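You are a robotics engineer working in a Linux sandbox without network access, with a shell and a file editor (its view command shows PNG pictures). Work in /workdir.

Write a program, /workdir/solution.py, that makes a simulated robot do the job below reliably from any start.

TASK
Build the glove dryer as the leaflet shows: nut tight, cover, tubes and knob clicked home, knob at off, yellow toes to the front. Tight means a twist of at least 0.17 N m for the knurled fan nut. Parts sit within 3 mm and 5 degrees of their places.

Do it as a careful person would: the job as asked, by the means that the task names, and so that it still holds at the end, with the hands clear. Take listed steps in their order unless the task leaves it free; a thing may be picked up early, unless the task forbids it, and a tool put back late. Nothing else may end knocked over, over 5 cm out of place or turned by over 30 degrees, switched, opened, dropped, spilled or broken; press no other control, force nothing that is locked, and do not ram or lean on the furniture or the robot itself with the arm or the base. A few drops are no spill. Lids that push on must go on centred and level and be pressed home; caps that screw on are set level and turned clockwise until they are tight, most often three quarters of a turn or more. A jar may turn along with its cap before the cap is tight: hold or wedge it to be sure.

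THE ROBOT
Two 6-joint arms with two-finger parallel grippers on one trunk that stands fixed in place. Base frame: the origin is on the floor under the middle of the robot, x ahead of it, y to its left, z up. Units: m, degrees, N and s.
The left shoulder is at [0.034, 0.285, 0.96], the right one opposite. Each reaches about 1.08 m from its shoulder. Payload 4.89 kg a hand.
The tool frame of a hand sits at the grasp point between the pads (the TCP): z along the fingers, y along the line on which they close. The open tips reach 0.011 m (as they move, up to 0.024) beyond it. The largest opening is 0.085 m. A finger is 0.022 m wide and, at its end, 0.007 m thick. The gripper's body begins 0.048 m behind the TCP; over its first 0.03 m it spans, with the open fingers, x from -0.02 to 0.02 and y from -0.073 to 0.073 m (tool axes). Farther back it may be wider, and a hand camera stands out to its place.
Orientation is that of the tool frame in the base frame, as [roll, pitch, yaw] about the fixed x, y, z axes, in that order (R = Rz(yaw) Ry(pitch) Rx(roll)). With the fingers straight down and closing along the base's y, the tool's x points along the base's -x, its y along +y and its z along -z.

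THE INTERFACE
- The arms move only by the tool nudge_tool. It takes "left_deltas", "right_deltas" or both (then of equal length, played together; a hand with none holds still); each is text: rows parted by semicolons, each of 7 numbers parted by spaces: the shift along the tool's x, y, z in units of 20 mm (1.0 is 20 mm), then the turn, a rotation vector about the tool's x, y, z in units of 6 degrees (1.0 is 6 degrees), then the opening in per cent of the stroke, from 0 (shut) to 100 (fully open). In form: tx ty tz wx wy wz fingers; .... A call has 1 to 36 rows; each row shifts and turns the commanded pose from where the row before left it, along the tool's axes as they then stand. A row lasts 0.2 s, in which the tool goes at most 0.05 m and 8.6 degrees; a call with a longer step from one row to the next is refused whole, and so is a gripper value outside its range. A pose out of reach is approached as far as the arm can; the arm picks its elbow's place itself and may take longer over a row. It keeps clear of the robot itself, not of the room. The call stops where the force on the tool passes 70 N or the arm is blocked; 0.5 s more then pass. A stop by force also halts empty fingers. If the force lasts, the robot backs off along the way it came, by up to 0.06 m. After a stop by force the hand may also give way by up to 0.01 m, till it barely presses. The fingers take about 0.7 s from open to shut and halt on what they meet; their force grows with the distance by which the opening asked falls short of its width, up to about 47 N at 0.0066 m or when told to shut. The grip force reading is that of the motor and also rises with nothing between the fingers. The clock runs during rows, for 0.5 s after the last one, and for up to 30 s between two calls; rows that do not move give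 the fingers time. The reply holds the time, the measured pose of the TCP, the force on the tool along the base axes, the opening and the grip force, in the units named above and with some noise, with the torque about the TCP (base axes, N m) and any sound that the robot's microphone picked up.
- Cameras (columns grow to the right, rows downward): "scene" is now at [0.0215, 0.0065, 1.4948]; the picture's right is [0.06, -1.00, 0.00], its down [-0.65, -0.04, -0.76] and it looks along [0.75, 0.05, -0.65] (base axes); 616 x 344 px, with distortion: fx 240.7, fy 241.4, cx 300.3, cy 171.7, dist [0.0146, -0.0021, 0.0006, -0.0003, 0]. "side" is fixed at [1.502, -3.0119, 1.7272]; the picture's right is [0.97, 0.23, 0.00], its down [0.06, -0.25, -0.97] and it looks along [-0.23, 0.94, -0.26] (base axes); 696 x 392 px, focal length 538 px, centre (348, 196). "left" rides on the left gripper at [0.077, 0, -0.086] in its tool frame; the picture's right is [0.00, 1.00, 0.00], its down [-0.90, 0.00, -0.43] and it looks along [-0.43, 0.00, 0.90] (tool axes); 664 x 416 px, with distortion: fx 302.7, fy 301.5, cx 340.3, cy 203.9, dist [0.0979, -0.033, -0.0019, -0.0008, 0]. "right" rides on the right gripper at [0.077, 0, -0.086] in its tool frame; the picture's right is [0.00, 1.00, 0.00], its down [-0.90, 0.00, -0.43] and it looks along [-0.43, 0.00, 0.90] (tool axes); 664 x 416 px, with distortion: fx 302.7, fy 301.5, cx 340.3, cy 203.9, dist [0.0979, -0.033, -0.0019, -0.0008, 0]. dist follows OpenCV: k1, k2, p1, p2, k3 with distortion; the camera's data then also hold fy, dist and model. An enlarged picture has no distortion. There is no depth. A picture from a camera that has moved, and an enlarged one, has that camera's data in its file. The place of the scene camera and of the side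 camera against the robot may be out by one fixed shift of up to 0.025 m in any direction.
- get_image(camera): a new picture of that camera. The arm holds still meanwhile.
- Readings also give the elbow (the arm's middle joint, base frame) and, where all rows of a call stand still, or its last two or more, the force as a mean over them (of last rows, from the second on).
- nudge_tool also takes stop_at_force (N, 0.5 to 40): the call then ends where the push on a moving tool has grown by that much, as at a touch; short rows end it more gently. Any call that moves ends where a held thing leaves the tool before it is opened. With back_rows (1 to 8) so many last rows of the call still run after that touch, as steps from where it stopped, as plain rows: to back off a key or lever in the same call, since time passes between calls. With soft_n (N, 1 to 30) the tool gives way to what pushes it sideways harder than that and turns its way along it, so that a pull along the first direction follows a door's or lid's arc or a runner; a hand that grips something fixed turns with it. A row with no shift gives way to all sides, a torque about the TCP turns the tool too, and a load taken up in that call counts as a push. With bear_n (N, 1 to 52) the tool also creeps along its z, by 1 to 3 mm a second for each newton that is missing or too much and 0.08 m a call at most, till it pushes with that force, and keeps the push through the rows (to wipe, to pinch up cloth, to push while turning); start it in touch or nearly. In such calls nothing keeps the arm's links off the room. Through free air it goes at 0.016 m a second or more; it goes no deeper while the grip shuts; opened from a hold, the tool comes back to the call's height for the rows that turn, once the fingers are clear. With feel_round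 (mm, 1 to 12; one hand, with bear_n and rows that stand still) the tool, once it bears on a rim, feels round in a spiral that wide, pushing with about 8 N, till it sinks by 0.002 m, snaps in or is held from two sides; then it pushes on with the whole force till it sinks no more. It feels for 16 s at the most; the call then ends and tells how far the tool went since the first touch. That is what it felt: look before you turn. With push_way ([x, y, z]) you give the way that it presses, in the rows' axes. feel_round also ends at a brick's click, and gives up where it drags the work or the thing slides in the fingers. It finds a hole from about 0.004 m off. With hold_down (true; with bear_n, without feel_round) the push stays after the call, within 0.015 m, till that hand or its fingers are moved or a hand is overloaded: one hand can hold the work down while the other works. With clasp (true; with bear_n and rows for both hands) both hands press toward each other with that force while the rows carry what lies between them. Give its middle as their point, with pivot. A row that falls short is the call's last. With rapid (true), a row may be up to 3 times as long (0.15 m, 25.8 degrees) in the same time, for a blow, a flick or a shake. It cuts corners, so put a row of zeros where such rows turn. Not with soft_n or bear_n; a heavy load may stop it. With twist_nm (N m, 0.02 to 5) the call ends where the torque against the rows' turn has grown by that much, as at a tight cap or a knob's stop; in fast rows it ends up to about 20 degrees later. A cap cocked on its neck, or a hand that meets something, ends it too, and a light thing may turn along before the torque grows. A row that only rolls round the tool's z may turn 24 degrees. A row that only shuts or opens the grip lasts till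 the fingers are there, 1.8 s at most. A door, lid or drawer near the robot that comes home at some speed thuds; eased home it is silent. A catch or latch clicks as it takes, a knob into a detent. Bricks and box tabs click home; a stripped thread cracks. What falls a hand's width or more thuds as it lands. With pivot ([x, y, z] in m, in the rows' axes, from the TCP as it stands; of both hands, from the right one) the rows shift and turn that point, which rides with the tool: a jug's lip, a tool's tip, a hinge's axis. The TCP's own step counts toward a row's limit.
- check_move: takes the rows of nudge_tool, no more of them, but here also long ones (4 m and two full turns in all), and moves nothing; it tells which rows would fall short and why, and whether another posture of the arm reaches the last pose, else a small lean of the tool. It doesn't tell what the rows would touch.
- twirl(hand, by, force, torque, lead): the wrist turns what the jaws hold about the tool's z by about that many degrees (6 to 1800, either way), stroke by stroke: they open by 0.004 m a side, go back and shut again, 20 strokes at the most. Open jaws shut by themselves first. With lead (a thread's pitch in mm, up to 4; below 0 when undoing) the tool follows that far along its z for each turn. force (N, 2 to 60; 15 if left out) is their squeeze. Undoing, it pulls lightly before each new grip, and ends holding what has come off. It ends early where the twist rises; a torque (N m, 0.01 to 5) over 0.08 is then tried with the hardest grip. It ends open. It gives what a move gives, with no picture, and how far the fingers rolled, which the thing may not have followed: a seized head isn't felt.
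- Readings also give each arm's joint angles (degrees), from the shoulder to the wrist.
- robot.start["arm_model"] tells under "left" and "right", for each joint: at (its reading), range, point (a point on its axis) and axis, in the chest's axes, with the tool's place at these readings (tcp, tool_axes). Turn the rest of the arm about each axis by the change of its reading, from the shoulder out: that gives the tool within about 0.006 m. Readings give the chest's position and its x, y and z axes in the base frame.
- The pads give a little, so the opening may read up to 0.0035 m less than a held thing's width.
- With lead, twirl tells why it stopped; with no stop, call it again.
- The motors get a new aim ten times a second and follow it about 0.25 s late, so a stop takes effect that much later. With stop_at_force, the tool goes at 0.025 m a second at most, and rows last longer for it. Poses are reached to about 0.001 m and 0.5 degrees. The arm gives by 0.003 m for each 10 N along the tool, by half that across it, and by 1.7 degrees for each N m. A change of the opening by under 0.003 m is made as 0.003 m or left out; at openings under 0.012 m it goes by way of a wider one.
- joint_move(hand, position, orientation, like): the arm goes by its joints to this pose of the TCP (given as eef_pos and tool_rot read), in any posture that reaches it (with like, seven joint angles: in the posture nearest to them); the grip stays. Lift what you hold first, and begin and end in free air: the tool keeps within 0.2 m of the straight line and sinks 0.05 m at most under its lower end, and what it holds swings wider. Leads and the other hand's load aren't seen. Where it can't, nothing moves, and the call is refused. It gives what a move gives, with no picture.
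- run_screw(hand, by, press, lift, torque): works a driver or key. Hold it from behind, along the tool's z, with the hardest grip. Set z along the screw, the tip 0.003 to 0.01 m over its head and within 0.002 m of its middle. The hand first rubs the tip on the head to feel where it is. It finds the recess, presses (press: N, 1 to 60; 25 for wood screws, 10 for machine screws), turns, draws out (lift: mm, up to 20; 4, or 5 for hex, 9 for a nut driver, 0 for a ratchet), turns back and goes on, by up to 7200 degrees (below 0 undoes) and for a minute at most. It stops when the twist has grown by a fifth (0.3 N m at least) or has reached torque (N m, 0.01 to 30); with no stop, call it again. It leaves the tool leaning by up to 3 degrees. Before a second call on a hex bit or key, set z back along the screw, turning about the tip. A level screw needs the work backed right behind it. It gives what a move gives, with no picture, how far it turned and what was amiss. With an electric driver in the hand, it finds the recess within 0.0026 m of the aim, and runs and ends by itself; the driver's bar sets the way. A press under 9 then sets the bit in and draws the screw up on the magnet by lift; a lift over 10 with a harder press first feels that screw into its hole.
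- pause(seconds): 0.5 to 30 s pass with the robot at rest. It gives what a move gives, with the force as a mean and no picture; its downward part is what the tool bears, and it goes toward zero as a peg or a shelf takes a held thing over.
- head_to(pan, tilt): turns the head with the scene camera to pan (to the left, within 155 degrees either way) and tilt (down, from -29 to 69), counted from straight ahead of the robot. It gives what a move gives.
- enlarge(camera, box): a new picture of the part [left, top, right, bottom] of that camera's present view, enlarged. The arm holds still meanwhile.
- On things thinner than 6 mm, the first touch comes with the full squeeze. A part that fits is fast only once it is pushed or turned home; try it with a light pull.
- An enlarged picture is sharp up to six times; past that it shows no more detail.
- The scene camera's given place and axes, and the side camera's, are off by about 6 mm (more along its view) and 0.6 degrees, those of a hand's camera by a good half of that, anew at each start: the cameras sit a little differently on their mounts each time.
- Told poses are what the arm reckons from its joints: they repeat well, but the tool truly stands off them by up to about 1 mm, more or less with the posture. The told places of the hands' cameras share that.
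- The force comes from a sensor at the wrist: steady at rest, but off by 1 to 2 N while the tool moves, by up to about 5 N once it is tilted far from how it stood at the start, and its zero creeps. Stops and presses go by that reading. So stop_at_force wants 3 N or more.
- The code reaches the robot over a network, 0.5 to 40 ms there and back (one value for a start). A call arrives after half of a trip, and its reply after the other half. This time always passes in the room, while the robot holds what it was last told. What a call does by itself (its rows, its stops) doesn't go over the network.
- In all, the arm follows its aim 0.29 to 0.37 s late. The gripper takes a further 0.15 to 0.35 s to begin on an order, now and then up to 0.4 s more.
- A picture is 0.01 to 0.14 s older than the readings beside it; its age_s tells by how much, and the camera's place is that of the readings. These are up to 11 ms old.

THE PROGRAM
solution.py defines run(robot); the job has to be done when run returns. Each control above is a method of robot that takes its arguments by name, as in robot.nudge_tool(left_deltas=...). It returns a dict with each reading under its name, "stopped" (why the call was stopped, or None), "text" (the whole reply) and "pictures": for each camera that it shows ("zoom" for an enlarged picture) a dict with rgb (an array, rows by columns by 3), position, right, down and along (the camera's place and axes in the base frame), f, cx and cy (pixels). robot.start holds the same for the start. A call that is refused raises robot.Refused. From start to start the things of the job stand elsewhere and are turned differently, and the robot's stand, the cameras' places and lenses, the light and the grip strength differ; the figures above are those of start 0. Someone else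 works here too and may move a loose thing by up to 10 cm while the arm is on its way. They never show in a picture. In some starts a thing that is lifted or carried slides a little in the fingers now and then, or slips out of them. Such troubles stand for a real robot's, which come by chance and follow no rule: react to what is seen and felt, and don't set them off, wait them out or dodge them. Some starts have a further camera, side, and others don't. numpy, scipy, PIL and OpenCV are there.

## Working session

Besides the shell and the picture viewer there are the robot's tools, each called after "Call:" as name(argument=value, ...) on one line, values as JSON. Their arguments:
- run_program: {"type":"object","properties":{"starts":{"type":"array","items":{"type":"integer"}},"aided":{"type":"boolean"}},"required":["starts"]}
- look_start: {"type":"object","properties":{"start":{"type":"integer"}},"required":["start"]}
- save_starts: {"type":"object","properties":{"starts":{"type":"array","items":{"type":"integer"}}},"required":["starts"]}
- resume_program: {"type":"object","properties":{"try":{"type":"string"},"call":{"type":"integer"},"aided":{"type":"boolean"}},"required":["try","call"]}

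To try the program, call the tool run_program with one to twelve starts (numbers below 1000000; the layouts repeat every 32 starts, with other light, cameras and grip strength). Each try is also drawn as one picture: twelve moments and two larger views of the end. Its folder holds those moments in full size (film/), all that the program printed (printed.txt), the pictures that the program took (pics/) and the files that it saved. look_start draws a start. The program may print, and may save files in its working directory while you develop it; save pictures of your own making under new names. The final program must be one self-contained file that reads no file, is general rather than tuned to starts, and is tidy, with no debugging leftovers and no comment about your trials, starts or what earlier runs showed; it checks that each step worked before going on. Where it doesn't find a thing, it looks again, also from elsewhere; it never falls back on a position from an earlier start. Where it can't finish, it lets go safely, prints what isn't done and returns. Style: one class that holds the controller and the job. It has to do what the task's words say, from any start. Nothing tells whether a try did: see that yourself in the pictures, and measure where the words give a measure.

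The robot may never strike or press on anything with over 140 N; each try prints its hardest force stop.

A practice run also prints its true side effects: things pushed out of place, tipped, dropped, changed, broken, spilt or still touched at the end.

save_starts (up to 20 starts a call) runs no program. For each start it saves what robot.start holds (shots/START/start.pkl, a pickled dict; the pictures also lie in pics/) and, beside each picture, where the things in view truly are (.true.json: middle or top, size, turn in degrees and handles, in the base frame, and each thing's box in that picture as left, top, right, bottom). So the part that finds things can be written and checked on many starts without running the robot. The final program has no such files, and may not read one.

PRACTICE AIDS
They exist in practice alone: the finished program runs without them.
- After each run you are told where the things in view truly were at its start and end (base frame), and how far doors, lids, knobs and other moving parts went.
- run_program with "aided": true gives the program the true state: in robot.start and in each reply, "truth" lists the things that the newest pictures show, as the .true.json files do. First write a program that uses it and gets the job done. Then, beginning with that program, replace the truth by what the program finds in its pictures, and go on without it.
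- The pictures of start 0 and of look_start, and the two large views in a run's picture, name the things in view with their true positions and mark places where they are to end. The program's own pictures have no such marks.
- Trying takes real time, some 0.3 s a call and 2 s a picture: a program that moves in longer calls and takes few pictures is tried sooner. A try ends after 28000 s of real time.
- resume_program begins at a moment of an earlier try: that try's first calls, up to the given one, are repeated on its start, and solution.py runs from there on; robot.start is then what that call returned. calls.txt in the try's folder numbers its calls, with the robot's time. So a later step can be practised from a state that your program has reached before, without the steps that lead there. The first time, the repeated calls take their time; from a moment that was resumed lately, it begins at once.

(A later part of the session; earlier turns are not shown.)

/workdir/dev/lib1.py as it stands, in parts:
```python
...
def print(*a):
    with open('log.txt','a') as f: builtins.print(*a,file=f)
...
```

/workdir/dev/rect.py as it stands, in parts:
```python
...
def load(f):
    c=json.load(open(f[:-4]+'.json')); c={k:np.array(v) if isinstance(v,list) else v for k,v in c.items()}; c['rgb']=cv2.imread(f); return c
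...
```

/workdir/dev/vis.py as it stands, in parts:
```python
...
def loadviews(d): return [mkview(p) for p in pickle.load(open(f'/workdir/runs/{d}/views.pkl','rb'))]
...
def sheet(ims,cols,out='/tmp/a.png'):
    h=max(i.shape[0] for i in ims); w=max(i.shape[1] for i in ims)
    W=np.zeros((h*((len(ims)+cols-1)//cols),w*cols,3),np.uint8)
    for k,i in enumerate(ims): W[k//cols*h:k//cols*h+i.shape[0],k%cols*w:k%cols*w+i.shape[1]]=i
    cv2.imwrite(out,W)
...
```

```bash
cd /workdir; cat src/b_mesh.py; cat dev/vis.py
```

```text
# --------------------------------------------------------------------------------------
# Meshes. Their measures are given in millimetres.
# --------------------------------------------------------------------------------------

def loft(rings, paint, at=(0, 0, 0), sides=40):
    """A skin through level rings, listed up the outside and down the inside.

    A ring is (height, radius) or (height, half width in x, half width in y, shift in y).
    There is one paint for all, or one for each band. With four sides the rings are rectangles.
    """
    angles = (np.arange(sides) + 0.5) * 2 * np.pi / sides
    circle = np.stack([np.cos(angles), np.sin(angles)], -1) * (2 ** 0.5 if sides == 4 else 1)
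    corners = []
    for ring in rings:
        height, half_x, half_y, centre_y = ring if len(ring) == 4 else (*ring, ring[1], 0)
        corners.append(np.c_[circle * [half_x, half_y] + [0, centre_y], np.full(sides, height)] + at)
    paints = paint.split()
    triangles, painted = [], []
    for band, (low, high) in enumerate(zip(corners, corners[1:])):
        low_next, high_next = np.roll(low, -1, 0), np.roll(high, -1, 0)
        triangles += [np.stack([low, low_next, high_next], 1), np.stack([low, high_next, high], 1)]
        painted += [paints[band % len(paints)]] * (2 * sides)
    return np.concatenate(triangles) * MM, np.array(painted)


def block(half_x, half_y, bottom, top, paint, at=(0, 0, 0)):
    rings = [(bottom, 0), (bottom, half_x, half_y, 0), (top, half_x, half_y, 0), (top, 0)]
    return loft(rings, paint, at, 4)


def patch(half_x, half_y, paint, at):
    """A level rectangle of paint."""
    return loft([(0, half_x, half_y, 0), (0, 0)], paint, at, 4)


def moved(pose, skin):
    return apply(pose, skin[0]), skin[1]


def solid(*skins):
    """One mesh of several skins, with the edges that show as lines from any side."""
    triangles = np.concatenate([skin[0] for skin in skins])
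    paints = np.concatenate([skin[1] for skin in skins])
    normals = np.cross(triangles[:, 1] - triangles[:, 0], triangles[:, 2] - triangles[:, 0])
    real = norm(normals) > 1e-10
    triangles, paints, normals = triangles[real], paints[real], normals[real]
    areas, normals = norm(normals) / 2, unit(normals)
    corners, index = np.unique(triangles.reshape(-1, 3).round(7), axis=0, return_inverse=True)
    faces_at = {}
    for face, (a, b, c) in enumerate(index.reshape(-1, 3).tolist()):
        for edge in ((a, b), (b, c), (c, a)):
            faces_at.setdefault(tuple(sorted(edge)), []).append(face)
    first, second = np.array([(faces[0], faces[-1]) for faces in faces_at.values()]).T
    sharp = dot(normals[first], normals[second]) < np.cos(np.radians(40))
    return Record(triangles=triangles, paints=paints, normals=normals, areas=areas, corners=corners,
                  edges=corners[np.array(list(faces_at))], first=first, second=second,
                  lines=sharp | (paints[first] != paints[second]) | (first == second))


def facing(mesh, pose):
    """Which faces of a mesh, posed in the camera's frame, look toward the camera."""
    return dot(mesh.normals, inverse(pose)[:3, 3] - mesh.triangles[:, 0]) > 1e-7


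def covered(points, triangles):
    """Which points lie behind a triangle, all in the camera's frame."""
    triangles = triangles[np.abs(np.linalg.det(triangles)) > 1e-14]
    if not len(triangles) or not len(points):
        return np.zeros(len(points), bool)
    a, b, c = (points.astype(np.float32) @ part
               for part in np.linalg.inv(triangles).astype(np.float32).transpose(2, 1, 0))
    behind = a + b + c > 1 + 1.2 * MM / norm(points)[:, None]
    return ((a > 0) & (b > 0) & (c > 0) & behind).any(1)


# --------------------------------------------------------------------------------------
# Fitting meshes to the edges in pictures
# --------------------------------------------------------------------------------------

def project(view, points):
    """Pixels of points in the camera's frame."""
    return points[..., :2] / np.maximum(points[..., 2:], 0.01) * view.focal + view.centre


def in_sight(view, pixels, border=3):
    """Which pixels lie in the picture and are not taken up by the fingers."""
    height, width = view.free.shape
    u, v = np.rint(np.moveaxis(pixels, -1, 0)).astype(int)
    inside = (u >= border) & (u < width - border) & (v >= border) & (v < height - border)
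    return inside & view.free[np.clip(v, 0, height - 1), np.clip(u, 0, width - 1)]


def sample(picture, pixels):
    flat = pixels.reshape(len(pixels), -1, 2).astype(np.float32)
    values = cv2.remap(picture, flat, None, cv2.INTER_LINEAR, borderMode=cv2.BORDER_REPLICATE)
    return values.reshape(pixels.shape[:-1] + picture.shape[2:])


def blurred(view, step):
    if step not in view.blurs:
        view.blurs[step] = cv2.GaussianBlur(view.rgb.astype(np.float32), (0, 0), 0.6 * step)
    return view.blurs[step]


def outline(mesh, pose, view, count, screens=None):
    """Points on the edges of a mesh that show in a view, with their normals in the picture."""
    front = facing(mesh, pose)
    rim = front[mesh.first] != front[mesh.second]
    shown = rim | (mesh.lines & front[mesh.first])
    edges, rim = mesh.edges[shown], rim[shown]
    ends = project(view, apply(pose, edges))
    lengths = np.minimum(norm(ends[:, 1] - ends[:, 0]), 2000) + 1e-9
    total = np.cumsum(lengths)
    marks = np.arange(1.0, total[-1], max(2.0, total[-1] / (12 * count))) if len(total) else np.zeros(0)
    which = np.searchsorted(total, marks)
    share = ((total[which] - marks) / lengths[which])[:, None]
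    points = edges[which, 0] * share + edges[which, 1] * (1 - share)
    keep = np.flatnonzero(in_sight(view, project(view, apply(pose, points))))
    keep = keep[::len(keep) // count + 1]
    walls = apply(pose, mesh.triangles[front])
    walls = walls if screens is None else np.concatenate([walls, screens])
    keep = keep[~covered(apply(pose, points[keep]), walls)]
    along = unit(ends[which[keep], 1] - ends[which[keep], 0])
    return points[keep], along[:, ::-1] * [1, -1], rim[which[keep]]


def edges_near(view, pixels, normals, step):
    """The three clearest edges within six steps of each pixel: offsets and strengths (0 to 1)."""
    offsets = np.arange(-8, 9) * step
    line = pixels[:, None] + offsets[:, None] * normals[:, None]
    aside = 1.5 * step * (normals[:, ::-1] * [1, -1])[:, None]
    strips = [sample(blurred(view, step), line + k * aside) for k in (-1, 0, 1)]
    strip = sum(strips) / 3
    slope = norm(strip[:, 2:] - strip[:, :-2]) / (1 + strip[:, 1:-1].mean(-1) / 150)
    before, here, after = slope[:, :-2], slope[:, 1:-1], slope[:, 2:]
    peaks = np.where((here > before) & (here >= after), here, 0)
    places = offsets[2:-2] + step * 0.5 * (before - after) / np.minimum(before - 2 * here + after, -1e-3)
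    best = np.argsort(-peaks, 1)[:, :3]
    peaks = np.take_along_axis(peaks, best, 1)
    return np.where(peaks > 0, np.take_along_axis(places, best, 1), 0), peaks ** 2 / (peaks ** 2 + 14.0 ** 2)


def fit(sightings, spread, steps, count=160, values=None):
    """The values that lay meshes best on the edges in pictures, and how well they then lie.

    A sighting has a mesh, a view, screens that hide parts of it, and place(values): the mesh's
    pose in the camera's frame. spread tells how far each value is expected to be from zero;
    steps are the pixel scales to go through, coarse to fine.
    """
    spread = np.asarray(spread, float)
    values = np.zeros(len(spread)) if values is None else np.array(values, float)
    result = Record(values=values, support=0.0, seen=0, error=spread)
    for step in steps:
        slopes, offsets, strengths = [], [], []
        for sighting in sightings:
            view, pose = sighting.view, sighting.place(values)
            points, normals, _ = outline(sighting.mesh, pose, view, count, sighting.screens)
            if len(points) < 4:
                continue
            pixels = project(view, apply(pose, points))
            nudged = np.stack([sighting.place(values + nudge) for nudge in np.diag(spread * 1e-3)])
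            slopes.append(dot(project(view, apply(nudged, points)) - pixels, normals).T * 1e3)
            places, strength = edges_near(view, pixels, normals, step)
            offsets.append(places)
            strengths.append(strength)
        if not slopes:
            return result
        slopes, offsets, strengths = map(np.concatenate, (slopes, offsets, strengths))
        change = np.zeros(len(spread))
        for width in step * np.array([3.5, 3.0, 2.5, 2.0, 1.6, 1.3, 1.0, 0.8, 0.8]):
            misses = offsets - (slopes @ change)[:, None]
            votes = strengths * np.exp(-0.5 * (misses / width) ** 2)
            weights = votes / (votes.sum(1, keepdims=True) + 0.25) / (2 * width) ** 2
            firmness = (slopes.T * weights.sum(1)) @ slopes + np.eye(len(spread))
            change = np.linalg.solve(firmness, slopes.T @ (weights * offsets).sum(1) - values / spread)
        values = values + change * spread
        support = (strengths * np.exp(-0.5 * (misses / (1.2 * step)) ** 2)).max(1).mean()
        result = Record(values=values, support=support, seen=len(slopes),
                        error=np.sqrt(np.diag(np.linalg.inv(firmness))) * spread)
    return result
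import pickle,json,sys,time,glob
import os
for _f in sorted(glob.glob('/workdir/src/[a-e]_*.py')): exec(compile(open(_f).read(),_f,'exec'))
np.set_printoptions(suppress=True,linewidth=170,precision=4)
def mkview(p):
    T=np.eye(4); T[:3,:3]=Rotation.from_matrix(np.stack([p['right'],p['down'],p['along']],-1)).as_matrix(); T[:3,3]=p['position']
    return Record(rgb=p['rgb'],focal=p['f'],centre=np.array([p['cx'],p['cy']])-0.5,told=T,pose=T,free=np.ones(p['rgb'].shape[:2],bool),blurs={},hand=p.get('hand'),tag=p.get('tag'),width=p.get('width'),tool=p.get('tool'),truth=p.get('truth'))
def loadviews(d): return [mkview(p) for p in pickle.load(open(f'/workdir/runs/{d}/views.pkl','rb'))]
def loadpic(f,hand=None):
    c=json.load(open(f[:-4]+'.json')); c['rgb']=cv2.imread(f)[...,::-1].copy(); c['hand']=hand; return mkview(c)
def overlay(view,items,scale=1,count=900,crop=None,flip=True):
    im=cv2.resize(np.ascontiguousarray(view.rgb[...,::-1]),None,fx=scale,fy=scale,interpolation=cv2.INTER_CUBIC)
    im[cv2.resize((~view.free).astype('u1'),im.shape[1::-1],interpolation=cv2.INTER_NEAREST)>0,2]=110
    allp=[]
    for mesh,pose in items:
        T=inverse(view.pose)@pose
        if apply(T,mesh.corners)[:,2].min()<0.02: continue
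        p,n,_=outline(mesh,T,view,count)
        px=(project(view,apply(T,p))+0.5)*scale-0.5; allp.append(px)
        for u,v in np.rint(px).astype(int): im[v,u]=(255,0,255)
    if crop and allp and len(np.vstack(allp)):
        c=np.vstack(allp); c=(c.min(0)+c.max(0))/2; im=cv2.getRectSubPix(im,crop,(float(int(c[0]))+.5,float(int(c[1]))+.5))
    return np.ascontiguousarray(im[::-1,::-1]) if flip else im
def sheet(ims,cols,out='/tmp/a.png'):
    h=max(i.shape[0] for i in ims); w=max(i.shape[1] for i in ims)
    W=np.zeros((h*((len(ims)+cols-1)//cols),w*cols,3),np.uint8)
    for k,i in enumerate(ims): W[k//cols*h:k//cols*h+i.shape[0],k%cols*w:k%cols*w+i.shape[1]]=i
    cv2.imwrite(out,W)
def truth(s):
    th={}
    for f in glob.glob(f'/workdir/shots/{s%32}/pics/*.true.json'):
        for t in json.load(open(f))['things']: th[(t['name'],tuple(t['centre']))]=t
    return list(th.values())
def tri(views,pixels):
    A=np.zeros((3,3)); b=np.zeros(3)
    for v,p in zip(views,pixels):
        d=v.pose[:3,:3]@unit(np.r_[(np.array(p)-v.centre)/v.focal,1]); M=np.eye(3)-np.outer(d,d); A+=M; b+=M@v.pose[:3,3]
    return np.linalg.solve(A,b)
```

```bash
cd /workdir; cat dev/lib1.py; cat dev/fitdims.py dev/fitparts.py; cat dev/shape.py; cat dev/mk.sh dev/lg.sh
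```

```text
import time, os, pickle, builtins
def print(*a):
    with open('log.txt','a') as f: builtins.print(*a,file=f)
_al=unit(np.array([-0.43,0,0.90]))
MOUNT=np.eye(4); MOUNT[:3,:3]=np.stack([[0,1,0],np.cross(_al,[0,1,0]),_al],-1); MOUNT[:3,3]=[0.077,0,-0.086]
def tip(w): return 0.011+np.sqrt(0.0575**2-(w/2-0.0055)**2)-0.044
def sight(target,az,el,roll,dist,up=10):
    return shift(*target)@hand_down(az,90-el)@turn('z',90+roll)@shift(0,0,-dist)@turn('x',-up)@inverse(MOUNT)
class Dev:
    def __init__(s,robot):
        s.r=robot; s.last=robot.start; s.grip={'left':100,'right':100}; s.views=[]
        s.cmd={h:s.pose(h) for h in HANDS}; s.t0=time.time()
    def pose(s,h):
        T=shift(*s.last[h+'_eef_pos']); T[:3,:3]=Rotation.from_euler('xyz',s.last[h+'_tool_rot'],degrees=True).as_matrix(); return T
    def call(s,name,**k):
        t=time.time(); r=getattr(s.r,name)(**k)
        if 'left_eef_pos' in r: s.last=r
        s.dt=time.time()-t
        return r
    def path(s,h,T,v,w,n=None):
        for m in ([n] if n else range(1,200)):
            P=blend(h,s.cmd[h],T,np.linspace(0,1,m+1))
            rows=[untwist(inverse(a)@b) for a,b in zip(P,P[1:])]
            if n and not solve_arm(h,P[1:])[1].all(): raise RuntimeError('reach %s'%solve_arm(h,P)[0].round())
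            if n or (max(norm(r[:3]) for r in rows)<=v and max(norm(r[3:]) for r in rows)<=w): return rows
    def text(s,h,rows):
        return ';'.join(' '.join('%.5f'%x for x in list(r[:3]/0.02)+list(r[3:]/6)+[s.grip[h]]) for r in rows)
    def go(s,v=0.048,w=8.4,quiet=False,opts={},**goal):
        if opts.get('rapid'): v*=3; w*=3
        n=max(len(s.path(h,T,v,w)) for h,T in goal.items())
        rows={h:s.path(h,T,v,w,n) for h,T in goal.items()}
        t=s.last['t']
        for i in range(0,n,36):
            r=s.call('nudge_tool',**{h+'_deltas':s.text(h,rows[h][i:i+36]) for h in goal},**opts)
            if r['stopped']: break
        for h,T in goal.items():
            e=untwist(inverse(T)@s.pose(h)); s.cmd[h]=s.pose(h) if r['stopped'] or norm(e[:3])>0.002 else T@twist(e*(0.25 if norm(np.array(r[h+'_contact_force']))<3 else 0))
            if not quiet or r['stopped']: print('go',h,T[:3,3].round(4),'n',n,'err',(e[:3]*1000).round(1),e[3:].round(2),'t %.1f +%.1f real %.1f'%(r['t'],r['t']-t,s.dt),r['stopped'],'q4',s.last[h+'_joint angles'][3],'F',s.last[h+'_contact_force'])
        return r
    def fingers(s,h,w,n=1):
        s.grip[h]=float(np.clip(w/0.085*100,0,100)); t=s.last['t']
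        r=s.call('nudge_tool',**{h+'_deltas':s.text(h,[np.zeros(6)]*n)})
        print('fingers',h,round(w,4),r[h+'_grip_width'],r[h+'_grasp_force'],'+%.1f'%(r['t']-t),'F',r[h+'_contact_force'],r['stopped'])
        return r
    def box(s,h,box,tag=''):
        r=s.call('enlarge',camera=h,box=[int(round(b)) for b in box]); p=dict(r['pictures']['zoom'])
        p.update(hand=h,tag=tag,tool=s.pose(h),width=s.last[h+'_grip_width'],box=box,truth=r.get('truth')); s.views.append(p); return p
    def zoom(s,h,point,k,tag=''):
        x,y,z=apply(inverse(s.pose(h)@MOUNT),[point])[0]; W,H=664,416
        u=np.clip(340.3+302.7*x/z,W/2/k,W-W/2/k); v=np.clip(203.9+301.5*y/z,H/2/k,H-H/2/k)
        return s.box(h,(u-W/2/k,v-H/2/k,u+W/2/k,v+H/2/k),tag)
    def save(s):
        pickle.dump(s.views,open('views.pkl','wb')); print('real total %.0f sim %.0f'%(time.time()-s.t0,s.last['t']))
def thing(robot,name,k=0):
    return [t for t in robot.start['truth'] if t['name']==name][k]
exec(open('/workdir/dev/shape.py').read())
SP=[(-110,-52),(110,-52),(-95,55),(95,55)]
def base(p):
    t=p['top']; r=p['r']; X=p['X']; Y=p['Y']
    rings=[(r*(1-np.cos(a)),X-r*(1-np.sin(a)),Y-r*(1-np.sin(a)),0) for a in np.radians([0,30,60,90])]+[(t-r*(1-np.sin(a)),X-r*(1-np.cos(a)),Y-r*(1-np.cos(a)),0) for a in np.radians([0,30,60,90])]+[(t,0)]
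    sk=[loft(rings,'green',sides=4)]
    for sx,x,y in ((-1,p['fx'],p['fy']),(1,p['fx'],p['fy']),(-1,p['rx'],p['ry']),(1,p['rx'],p['ry'])):
        sk.append(loft([(t,p['sr']),(p['sc'],p['sr']),(p['st'],p['sr2']),(p['st'],p['sr3']),(p['st'],0)],'green green green dark',(sx*x,y,0)))
    sk.append(loft([(t,p['dr']),(p['dt']-1,p['dr']),(p['dt'],p['dr']-1),(p['dt'],0)],'dark'))
    sk.append(loft([(p['dt'],3),(p['sh'],3),(p['sh'],0)],'grey',sides=12))
    sk.append(loft([(t,2.5),(p['pt'],2.5),(p['pt'],0)],'grey',(0,p['py'],0),12))
    sk.append(loft([(t,p['ox'],p['oy'],0),(p['ot'],p['ox'],p['oy'],0),(p['ot'],p['ix'],p['iy'],0),(t+1,p['ix']-1,p['iy']-1,0),(t+1,0)],'green',(0,p['sy'],0),4))
    return solid(*sk)
P=dict(top=60.5,r=4.5,X=150,Y=100,fx=110,fy=-52,rx=95,ry=55,sr=14.8,sc=86.5,st=90,sr2=12.8,sr3=11.4,dr=23,dt=64,sh=94,pt=71.5,py=-68,ox=23,oy=12,ot=78,ix=20,iy=10,sy=72.5)
if __name__=='__main__':
    views=[]; pose={}
    for s in (128,130,133,142,157):
        b=[t for t in truth(s) if 'base' in t['name']][0]; pose[s]=shift(*b['centre'][:2],0.74)@turn('z',b['yaw'])
        views+=[(s,v) for v in loadviews('012_start%d'%s) if v.tag=='base']
    p,poses,cams=bundle(base,P,[],views,pose,steps=(6,4,2,1),verbose=False)
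    for k,v in views: v.told=v.pose
    p,poses,cams2=bundle(base,P,[k for k in P if k!='st'],views,poses,steps=(1,1,1),sig=.7)
    sheet([overlay(v,[(base(p),poses[k])],1,2500) for k,v in views[::7]],3)
exec(open('/workdir/dev/shape.py').read())
exec(open('/workdir/dev/fitdims.py').read().split("if __name__")[0])
P.update(top=61,r=4.5,st=91,sc=87,sr=14.9,dt=65,sh=94,pt=71,ot=79,ix=20.5,iy=10,sy=72,dr=23.2)
BM=base(P); CAL={}
def calibrated(s):
    V=loadviews('012_start%d'%s); b=[t for t in truth(s) if 'base' in t['name']][0]
    vs=[(0,v) for v in V if v.tag=='base']
    p,poses,cams=bundle(base,P,[],vs,{0:shift(*b['centre'][:2],0.74)@turn('z',b['yaw'])},steps=(6,4,2,1,1),verbose=False)
    CAL[s]=cams,poses[0]
    for v in V: v.told=v.pose=v.told@cams[(0,v.hand)]
    return V
def ring(p): return solid(loft([(0,p['i']),(0,p['r']),(p['h'],p['r']),(p['h'],p['i']),(0,p['i'])],'a'))
def fan(p): return solid(loft([(0,3.3),(0,p['r']),(p['h'],p['r']),(p['h'],p['a']),(p['h'],p['b']),(p['h'],p['c']),(0,p['c'])],'a a a b a a'))
def nut(p): return solid(loft([(0,3),(0,9),(1,9),(1,p['r']),(p['h'],p['r']),(p['h'],p['c']),(0,p['c'])],'a'))
def cover(p): return solid(loft([(0,0),(0,p['r']),(p['s0'],p['r']),(p['s1'],p['r']),(p['h']-2,p['r']),(p['h'],p['r']-2),(p['h'],p['k']),(p['t'],p['k']),(p['t'],0)],'a a a a a a a a'))
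def knob(p): return solid(loft([(0,0),(0,p['r']),(p['h'],p['q']),(p['h'],0)],'a'),patch(p['w'],p['l'],'r',(0,p['y'],p['h']+.1)))
def cart(p): return solid(block(p['x'],p['y'],0,p['h'],'a'))
def boot(p): return solid(loft([(0,22),(p['z0'],22)]+[(p['z%d'%i],p['x%d'%i],p['y%d'%i],p['c%d'%i]) for i in (1,2,3,4)]+[(p['z4'],0,0,p['c4'])],'a'))
def glove(p): return solid(loft([(0,22),(p['z0'],22)]+[(p['z%d'%i],p['x%d'%i],p['y%d'%i],0) for i in (1,2,3,4,5)]+[(p['z5'],0)],'a'))
K={'fan':(fan,dict(r=20,h=18,a=15.5,b=7.7,c=3.3)),'air filter':(ring,dict(r=29,i=23,h=38)),'seal collar':(ring,dict(r=24,i=15.3,h=12)),'knurled fan nut':(nut,dict(r=12,h=11,c=3)),
'fan cover':(cover,dict(r=33,s0=6,s1=30,h=45,k=11.8,t=61)),'timer knob':(knob,dict(r=15.3,q=13.5,h=16,w=1.3,l=6.5,y=6.5)),'scent cartridge':(cart,dict(x=17.7,y=7.7,h=40)),
'boot nozzle':(boot,dict(z0=20,z1=32,x1=21.5,y1=23.3,c1=-1.7,z2=44,x2=20,y2=30.5,c2=-10.5,z3=55,x3=18,y3=35,c3=-17,z4=60,x4=13,y4=30,c4=-17)),
'glove nozzle':(glove,dict(z0=20,z1=30,x1=24,y1=17,z2=44,x2=27,y2=9,z3=68,x3=27,y3=7.3,z4=78,x4=22,y4=6.3,z5=83,x5=12,y5=4.5)),'long air tube':(ring,dict(r=18,i=15.3,h=140))}
if __name__=='__main__':
    S=(128,129,130,132,133,135,142,146,147,157); VV={s:calibrated(s) for s in S}
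    pickle.dump(CAL,open('/workdir/dev/cal.pkl','wb')); ims=[]
    for name,(mk,p0) in K.items():
        views=[];pose={}
        for s in S:
            for k,t in enumerate(t for t in truth(s) if t['name']==name and t['tilt']<5):
                if k>0: continue
                T=shift(*t['centre'][:2],0.74)@turn('z',t['yaw'])@shift(0,0.015*(name=='boot nozzle'),0); pose[s]=T
                for v in VV[s]:
                    px=project(v,apply(inverse(v.pose)@T,mk(p0).corners))
                    if in_sight(v,px).all() and px[:,1].max()<(415 if v.tag=='survey' else 300): views.append((s,v))
        views=views[::len(views)//45+1]; pose={s:pose[s] for s,_ in views}
        p,poses,_=bundle(mk,p0,[],views,pose,steps=(2,1),calib=False,verbose=False)
        p,poses,_=bundle(mk,p0,[k for k in p0 if k not in('s0','s1')],views,poses,steps=(1,1),calib=False,verbose=False,sig=.6)
        d=np.array([(poses[k][:3,3]-pose[k][:3,3])*1000 for k in pose])
        print(name,len(views),{k:round(float(x),1) for k,x in p.items()},'d',d.mean(0).round(1),d.std(0).round(1),'yaw',np.std([wrap(heading(poses[k][:3,0])-heading(pose[k][:3,0])) for k in pose]).round(1))
        ims+=[overlay(v,[(mk(p),poses[k])],2,400,(240,240)) for k,v in views[::max(1,len(views)//4)][:4]]
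    sheet(ims,8)
exec(open('/workdir/dev/vis.py').read())
def bundle(make,p0,free,views,pose0,steps=(4,2,2,1,1,1),calib=True,verbose=True,sig=1.5):
    """make(p)->mesh. views: list of (key,view); pose0: key->pose. Fits dims, pose per key, camera per (key,hand)."""
    p=dict(p0); keys=list(pose0); poses=dict(pose0)
    cams={(k,v.hand):np.eye(4) for k,v in views}; ck=list(cams)
    nf=len(free); N=nf+4*len(keys)+6*len(ck)
    for step in steps:
        mesh=make(p); T0=mesh.triangles.reshape(-1,3)
        dm=[]
        for f in free:
            q=dict(p); q[f]+=0.01; dm.append((make(q).triangles.reshape(-1,3)-T0)/0.01)
        J=[];O=[];S=[]
        for k,v in views:
            v.pose=v.told@cams[(k,v.hand)]; T=inverse(v.pose)@poses[k]
            pts,nr,_=outline(mesh,T,v,700)
            if len(pts)<4: continue
            px=project(v,apply(T,pts)); j=np.zeros((len(pts),N))
            if nf:
                from scipy.spatial import cKDTree
                E=mesh.edges; d=E[:,1]-E[:,0]; cand=np.flatnonzero(np.ones(len(E),bool))
                t=np.clip(((pts[:,None]-E[:,0])*d).sum(-1)/(d*d).sum(-1),0,1); dist=norm(E[:,0]+t[...,None]*d-pts[:,None]); e=dist.argmin(1); t=t[np.arange(len(pts)),e][:,None]
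                tree=cKDTree(T0); i0=tree.query(E[e,0])[1]; i1=tree.query(E[e,1])[1]
                for i in range(nf): j[:,i]=dot(project(v,apply(T,pts+0.01*(dm[i][i0]*(1-t)+dm[i][i1]*t)))-px,nr)/0.01
            for i,dv in enumerate([[1e-5,0,0,0,0,0],[0,1e-5,0,0,0,0],[0,0,1e-5,0,0,0],[0,0,0,0,0,0.01]]):
                j[:,nf+4*keys.index(k)+i]=dot(project(v,apply(T@twist(dv),pts))-px,nr)/0.01
            for i in range(6):
                dv=np.zeros(6); dv[i]=1e-5 if i<3 else 0.01
                j[:,nf+4*len(keys)+6*ck.index((k,v.hand))+i]=dot(project(v,apply(inverse(twist(dv))@T,pts))-px,nr)/0.01
            o,s=edges_near(v,px,nr,step); J.append(j);O.append(o);S.append(s)
        J,O,S=map(np.concatenate,(J,O,S)); x=np.zeros(N)
        prior=np.r_[np.full(nf,1/sig**2),np.tile([1e-2,1e-2,1e-2,1e-2],len(keys)),np.tile([.05]*3+[4]*3 if calib else [1e9]*6,len(ck))]
        for w in step*np.array([3.5,3,2.5,2,1.6,1.3,1,.8,.8]):
            m=O-(J@x)[:,None]; vo=S*np.exp(-.5*(m/w)**2); W=vo/(vo.sum(1,keepdims=True)+.25)/(2*w)**2
            x=np.linalg.solve((J.T*W.sum(1))@J+np.diag(prior),J.T@(W*O).sum(1))
        for i,f in enumerate(free): p[f]+=x[i]
        for i,k in enumerate(keys): y=x[nf+4*i:][:4]; poses[k]=poses[k]@twist([y[0]*MM,y[1]*MM,y[2]*MM,0,0,y[3]])
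        for i,c in enumerate(ck): y=x[nf+4*len(keys)+6*i:][:6]; cams[c]=cams[c]@twist(np.r_[y[:3]*MM,y[3:]])
        sup=(S*np.exp(-.5*(m/(1.2*step))**2)).max(1).mean()
    for k,v in views: v.pose=v.told@cams[(k,v.hand)]
    if verbose:
        print('support %.2f'%sup,{f:round(float(p[f]),2) for f in free})
        for k in keys: print('  ',k,(poses[k][:3,3]*1000).round(1),heading(poses[k][:3,0]).round(2))
        if calib:
            for c in ck: print('  ',c,(untwist(cams[c])*[1e3,1e3,1e3,1,1,1]).round(2))
    return p,poses,cams
#!/bin/bash
cd /workdir; cat src/a_geom.py dev/lib1.py dev/$1.py > solution.py
#!/bin/bash
sed -e "s/\"right joints allow[^]]*\]\",\? \?//; s/\"left joints allow[^]]*\]\",\? \?//; s/'stops so far[^']*',\? \?//; s/stopped in row \([0-9]*\) ([a-z]* hand): the force on the tool changed by as much as was asked[^|]*/FSTOP \1 /; s/\['stopped: FSTOP.*//; s/\[\"stopped: FSTOP.*//; s/| None | \[\]//; s/| None//" "$@" | cut -c1-230
```

```bash
cd /workdir; cat dev/e8.py; cat dev/e7.py; ls runs; ls runs/012_start128 runs/012_start128/pics | head -30; python3 -c "
import json
t=json.load(open('shots/0/pics/'+[f for f in __import__('os').listdir('shots/0/pics') if 'scene.true' in f][0]))
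print(json.dumps(t)[:5000])"
```

```text
def run(robot):
    d=Dev(robot)
    ST=[(0.50,0.14,-15,0),(0.66,0.14,20,0),(0.78,0.14,-20,5),(0.83,0.16,0,22),(0.83,0.38,-20,18),(0.74,0.40,20,0),(0.62,0.40,-25,0),(0.48,0.38,15,0)]
    for x,y,yaw,tilt in ST:
        d.go(left=shift(x,y,1.12)@hand_down(yaw,tilt),right=shift(x,-y,1.12)@hand_down(-yaw,tilt))
        for h in HANDS:
            for b in ((0,0,400,250),(264,0,664,250)): d.box(h,b,'survey')
    B=np.array(thing(robot,'glove dryer base')['centre'])+[0,0,0.025]
    for h,o,sg in (('right','left',1),('left','right',-1)):
        d.go(**{o:shift(0.48,0.42*sg,1.12)@hand_down()},opts=dict(rapid=True))
        az0=heading(B-[0.06,-0.42*sg,0])
        for daz,els,roll,dist in ((0,range(80,20,-5),-60,0.33),(-30,range(60,20,-5),0,0.33),(25,range(42,20,-5),20,0.33),(0,range(80,20,-5),70,0.3)):
            for el in els:
                T=sight(B,az0+daz,el,roll,dist,14)
                if solve_arm(h,blend(h,d.cmd[h],T,np.linspace(0,1,20)))[1].all() and T[2,3]>0.95: break
            else:
                print('no view'); continue
            d.go(**{h:T},opts=dict(rapid=True)); d.zoom(h,B,1.7,'base')
    d.save()
def run(robot):
    d=Dev(robot); RP=dict(rapid=True); h='right'; S=int(os.getcwd().split('start')[-1]); case=S//32%4
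    OFF=[(0,0),(0.001,0),(0,0.002),(-0.001,-0.001)][case]
    TH={}
    for t in robot.start['truth']: TH.setdefault(t['name'],[]).append(t)
    b=TH['glove dryer base'][0]; B=shift(b['centre'][0],b['centre'][1],0.74)@turn('z',b['yaw'])
    def say(tag,r,ref):
        e=(d.pose(h)[:3,3]-ref[:3,3])*1000; a=untwist(inverse(ref)@d.pose(h))[3:]
        extra=[l for l in r['text'].split('\n') if l.startswith(('heard','the right tool'))]
        print('   ',tag,e.round(1),a.round(1),'F',r[h+'_contact_force'],'w',r[h+'_grip_width'],r[h+'_grasp_force'],(r['stopped'] or '')[30:62],*extra)
    def still(n,**k):
        if 'bear_n' in k: k['push_way']=[float(x) for x in d.pose(h)[:3,:3].T@[0,0,-1]]
        r=d.call('nudge_tool',right_deltas=d.text(h,[np.zeros(6)]*n),**k); d.cmd[h]=d.pose(h); return r
    def near(name):
        return min(TH[name],key=lambda t:np.hypot(t['centre'][0]-0.06,t['centre'][1]+0.42))
    def high(T,z):
        T=T.copy(); T[2,3]=max(z,T[2,3])
        for k in range(40):
            if solve_arm(h,T)[0][2]>20: break
            T[:2,3]+=0.005*unit(ARM_ROOT[:2]-T[:2,3])
        return T
    def tell(name):
        d.box(h,(170,70,510,283),name)
        for x in d.views[-1]['truth']:
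            p=apply(inverse(B),[x['centre']])[0]*1000
            if x['name']==name and p[2]>55: print('    truth',p.round(1),x['yaw']-b['yaw'],x['tilt'],x['foot_top_z'])
    def job(name,zt,w,squeeze,site,seat,first,push,y0=0,y1=0,tilt=0,at=(0,0),carry=0.9,lift=0.05):
        t=near(name); p=apply(shift(*t['centre'])@turn('z',t['yaw']),[[at[0],at[1],0]])[0]
        print('==',name)
        G=lambda y: shift(0,0,zt+0.011*abs(np.sin(np.radians(tilt))))@hand_down(y,tilt)@shift(0,0,-tip(w))
        pick=shift(p[0],p[1],0.74)@G(y0); z=pick[2,3]-0.74
        d.grip[h]=min(100,(w+0.022)/0.085*100)
        d.go(right=high(d.cmd[h],1.03),quiet=True); d.go(right=high(pick,1.03),opts=RP,quiet=True)
        d.go(right=shift(0,0,0.05)@pick,quiet=True); d.go(right=pick,quiet=True,v=0.005,opts=dict(stop_at_force=6)); say('grip',d.fingers(h,squeeze),pick)
        goal=shift(*apply(B,[[site[0],site[1],seat]])[0])@G(y1)
        d.go(right=shift(0,0,0.03)@pick,quiet=True); d.go(right=high(pick,carry+z),quiet=True)
        over=shift(OFF[0],OFF[1],first-seat+0.006)@goal
        d.go(right=high(over,carry+z),quiet=True); r=d.go(right=over,quiet=True); d.box(h,(170,120,510,333),name)
        r=d.go(right=shift(OFF[0],OFF[1],-0.001)@goal,v=0.0015,opts=dict(stop_at_force=4),quiet=True); say('down',r,goal)
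        for k in range(2):
            if d.pose(h)[2,3]-goal[2,3]>0.004: r=still(3,bear_n=10,feel_round=4); say('feel',r,goal)
        for f in push:
            r=still(6,bear_n=f,**(dict(soft_n=2) if case%2 else {})); say('bear%d'%f,r,goal)
            if 'snap' in r['text']: break
        d.box(h,(170,120,510,333),name)
        d.fingers(h,min(0.085,w+0.015)); say('open',d.last,goal); d.cmd[h]=d.pose(h); d.go(right=d.cmd[h]@shift(0,0,-lift),quiet=True); tell(name)
    def press(name,site,top,w,y,tilt):
        goal=shift(*apply(B,[[site[0],site[1],top+0.011*abs(np.sin(np.radians(tilt)))]])[0])@hand_down(y,tilt)@shift(-0.009*np.sign(tilt),0,-tip(w))
        d.go(right=shift(0,0,0.02)@goal,quiet=True); d.fingers(h,w)
        r=d.go(right=shift(0,0,-0.005)@goal,v=0.002,opts=dict(stop_at_force=4),quiet=True); say('touch',r,goal)
        for f in (15,30,48):
            r=still(6,bear_n=f); say('press%d'%f,r,goal)
        d.go(right=shift(0,0,0.02)@d.cmd[h],quiet=True); d.go(right=d.cmd[h]@shift(0,0,-0.02),quiet=True); tell(name)
    d.go(left=shift(0.45,0.4,1.1)@hand_down(),opts=RP,quiet=True)
    R=(-0.095,0.055); TI=[30,30,15,-30][case]
    try:
        job('timer knob',0.006,0.030,[0,0.0265,0.027,0][case],(0,-0.068),0.061,0.072,(10,20,30),y0=13,y1=-45); press('timer knob',(0,-0.068),0.077,0.002,-45,0)
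        job('scent cartridge',0.024,0.016,0,(0,0.0725),0.061,0.078,(5,),y0=47,y1=-45)
        yy=20 if TI>0 else 185
        job('seal collar',0.002,0.048,[0.044,0.046,0.045,0.046][case],R,0.061,0.091,(5,),y0=yy+(0 if TI>0 else 5),y1=yy,tilt=TI)
        job('long air tube',0.105,0.036,0,R,0.073,0.091,(10,20,30,36),y0=yy+(20 if TI>0 else 10),y1=yy,tilt=TI); press('long air tube',R,0.213,0.026,yy,TI)
        if case<2: job('boot nozzle',0.030,0.043,0,R,0.193,0.213,(5,15),y0=120,y1=45,tilt=[15,30][case],at=(0,0.015),carry=0.97)
        else: job('glove nozzle',0.048,0.017,[0,0.013][case-2],R,0.193,0.213,(5,15),y0=2,y1=-45,carry=0.97,lift=0.03)
    except RuntimeError as e: print(e)
    finally: d.save()
003_start1
004_start0
005_start0
006_start0
007_start0
008_start0
008_start2
008_start29
008_start6
009_start0
010_start2
010_start34
010_start66
010_start98
011_start2
011_start34
011_start66
011_start98
012_start128
012_start129
012_start130
012_start132
012_start133
012_start135
012_start142
012_start146
012_start147
012_start157
runs/012_start128:
calls.txt
film
film.png
log.txt
pics
printed.txt
solution.py
views.pkl

runs/012_start128/pics:
000_left.json
000_left.png
000_right.json
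000_right.png
000_scene.json
000_scene.png
000_side.json
000_side.png
002_zoom.json
002_zoom.png
003_zoom.json
003_zoom.png
004_zoom.json
004_zoom.png
005_zoom.json
005_zoom.png
007_zoom.json
007_zoom.png
008_zoom.json
{"time_s": 0.0, "things": [{"name": "glove dryer base", "centre": [0.881, -0.188, 0.787], "size": [0.3, 0.2, 0.094], "yaw": -90.0, "tilt": 0, "foot_top_z": [0.74, 0.834], "box": [319, 150, 391, 190]}, {"name": "fan", "centre": [0.661, 0.283, 0.749], "size": [0.042, 0.04, 0.018], "yaw": -28.0, "tilt": 0, "foot_top_z": [0.74, 0.758], "box": [233, 200, 244, 211]}, {"name": "air filter", "centre": [0.728, 0.401, 0.759], "size": [0.058, 0.058, 0.038], "yaw": 95.0, "tilt": 0, "foot_top_z": [0.74, 0.778], "box": [207, 183, 223, 199]}, {"name": "scent cartridge", "centre": [0.857, 0.11, 0.76], "size": [0.036, 0.016, 0.04], "yaw": -65.0, "tilt": 0, "foot_top_z": [0.74, 0.78], "box": [282, 168, 291, 178]}, {"name": "seal collar", "centre": [0.646, 0.467, 0.746], "size": [0.048, 0.048, 0.012], "yaw": -117.0, "tilt": 0, "foot_top_z": [0.74, 0.752], "box": [186, 202, 199, 213]}, {"name": "boot nozzle", "centre": [0.748, 0.219, 0.77], "size": [0.044, 0.074, 0.06], "yaw": 150.0, "tilt": 0, "foot_top_z": [0.74, 0.8], "box": [250, 179, 267, 198]}, {"name": "seal collar", "centre": [0.918, 0.093, 0.746], "size": [0.048, 0.048, 0.012], "yaw": 14.0, "tilt": 0, "foot_top_z": [0.74, 0.752], "box": [287, 163, 296, 171]}, {"name": "boot nozzle", "centre": [0.814, -0.444, 0.77], "size": [0.044, 0.074, 0.06], "yaw": 122.0, "tilt": 0, "foot_top_z": [0.74, 0.8], "box": [408, 172, 422, 192]}, {"name": "seal collar", "centre": [0.748, 0.113, 0.746], "size": [0.048, 0.048, 0.012], "yaw": 139.0, "tilt": 0, "foot_top_z": [0.74, 0.752], "box": [278, 187, 289, 197]}, {"name": "glove nozzle",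 "centre": [0.837, 0.019, 0.781], "size": [0.054, 0.044, 0.083], "yaw": 79.0, "tilt": 0, "foot_top_z": [0.74, 0.823], "box": [300, 165, 312, 183]}, {"name": "seal collar", "centre": [0.815, 0.326, 0.746], "size": [0.048, 0.048, 0.012], "yaw": -125.0, "tilt": 0, "foot_top_z": [0.74, 0.752], "box": [232, 176, 243, 185]}, {"name": "glove nozzle", "centre": [0.72, -0.428, 0.781], "size": [0.054, 0.044, 0.083], "yaw": -69.0, "tilt": 0, "foot_top_z": [0.74, 0.823], "box": [408, 187, 426, 207]}, {"name": "knurled fan nut", "centre": [0.713, -0.015, 0.745], "size": [0.025, 0.024, 0.011], "yaw": 147.0, "tilt": 0, "foot_top_z": [0.74, 0.751], "box": [310, 196, 316, 203]}, {"name": "fan cover", "centre": [0.73, -0.287, 0.77], "size": [0.067, 0.066, 0.061], "yaw": -179.0, "tilt": 0, "foot_top_z": [0.74, 0.801], "box": [370, 187, 390, 206]}, {"name": "timer knob", "centre": [0.733, -0.19, 0.748], "size": [0.031, 0.029, 0.016], "yaw": -44.0, "tilt": 0, "foot_top_z": [0.74, 0.756], "box": [351, 194, 359, 201]}, {"name": "long air tube", "centre": [0.988, 0.259, 0.758], "size": [0.036, 0.036, 0.14], "yaw": -174.0, "tilt": 90, "foot_top_z": [0.74, 0.776], "box": [245, 151, 274, 159]}]}
```

View /workdir/start0/pics/000_scene.png

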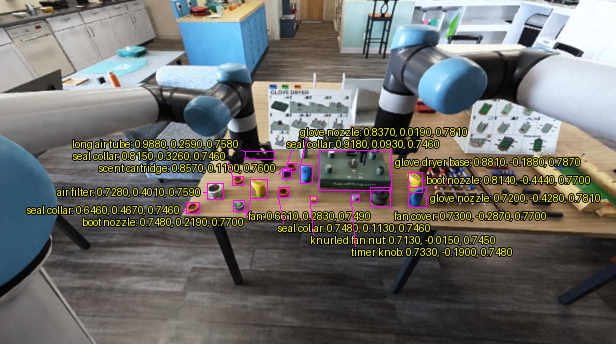

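```bash
cd /workdir; cat > /tmp/v.py <<'E'
exec(open('/workdir/dev/vis.py').read())
V=loadviews('012_start128')
ims=[cv2.resize(np.ascontiguousarray(v.rgb[::-1,::-1,::-1]),(480,300),interpolation=cv2.INTER_AREA) for v in V if v.tag=='survey']
sheet(ims[4:20],4)
E
python3 /tmp/v.py
```

```text
(no output)
```

View /tmp/a.png

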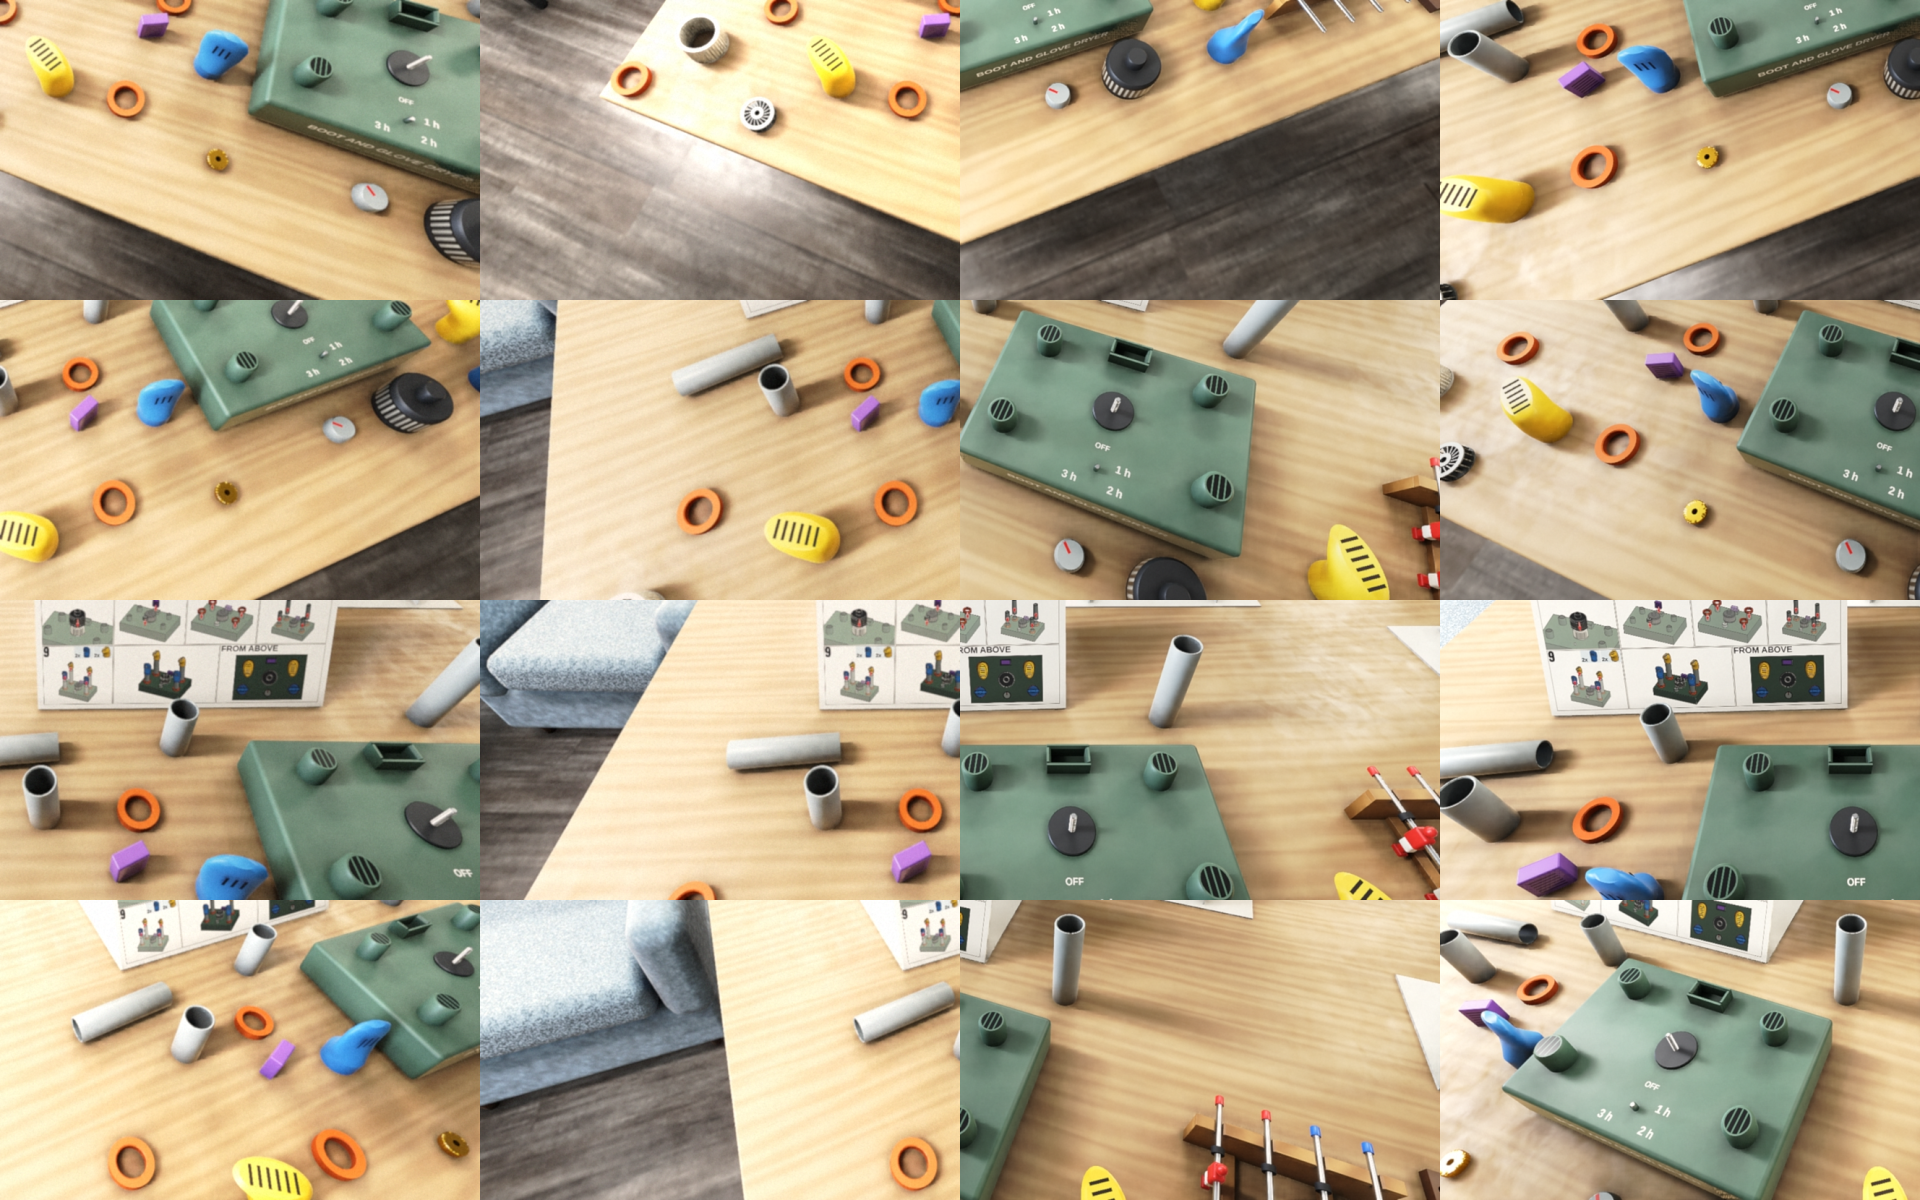

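```bash
cd /workdir; cat > /tmp/v.py <<'E'
exec(open('/workdir/dev/vis.py').read())
ims=[]
for s in (129,130,132,133,135,142,146,147,157):
    V=[v for v in loadviews('012_start%d'%s) if v.tag=='survey']
    for k in (8,9,11,16): ims.append(cv2.resize(np.ascontiguousarray(V[k].rgb[::-1,::-1,::-1]),(320,200),interpolation=cv2.INTER_AREA))
sheet(ims,6)
E
python3 /tmp/v.py
```

```text
(no output)
```

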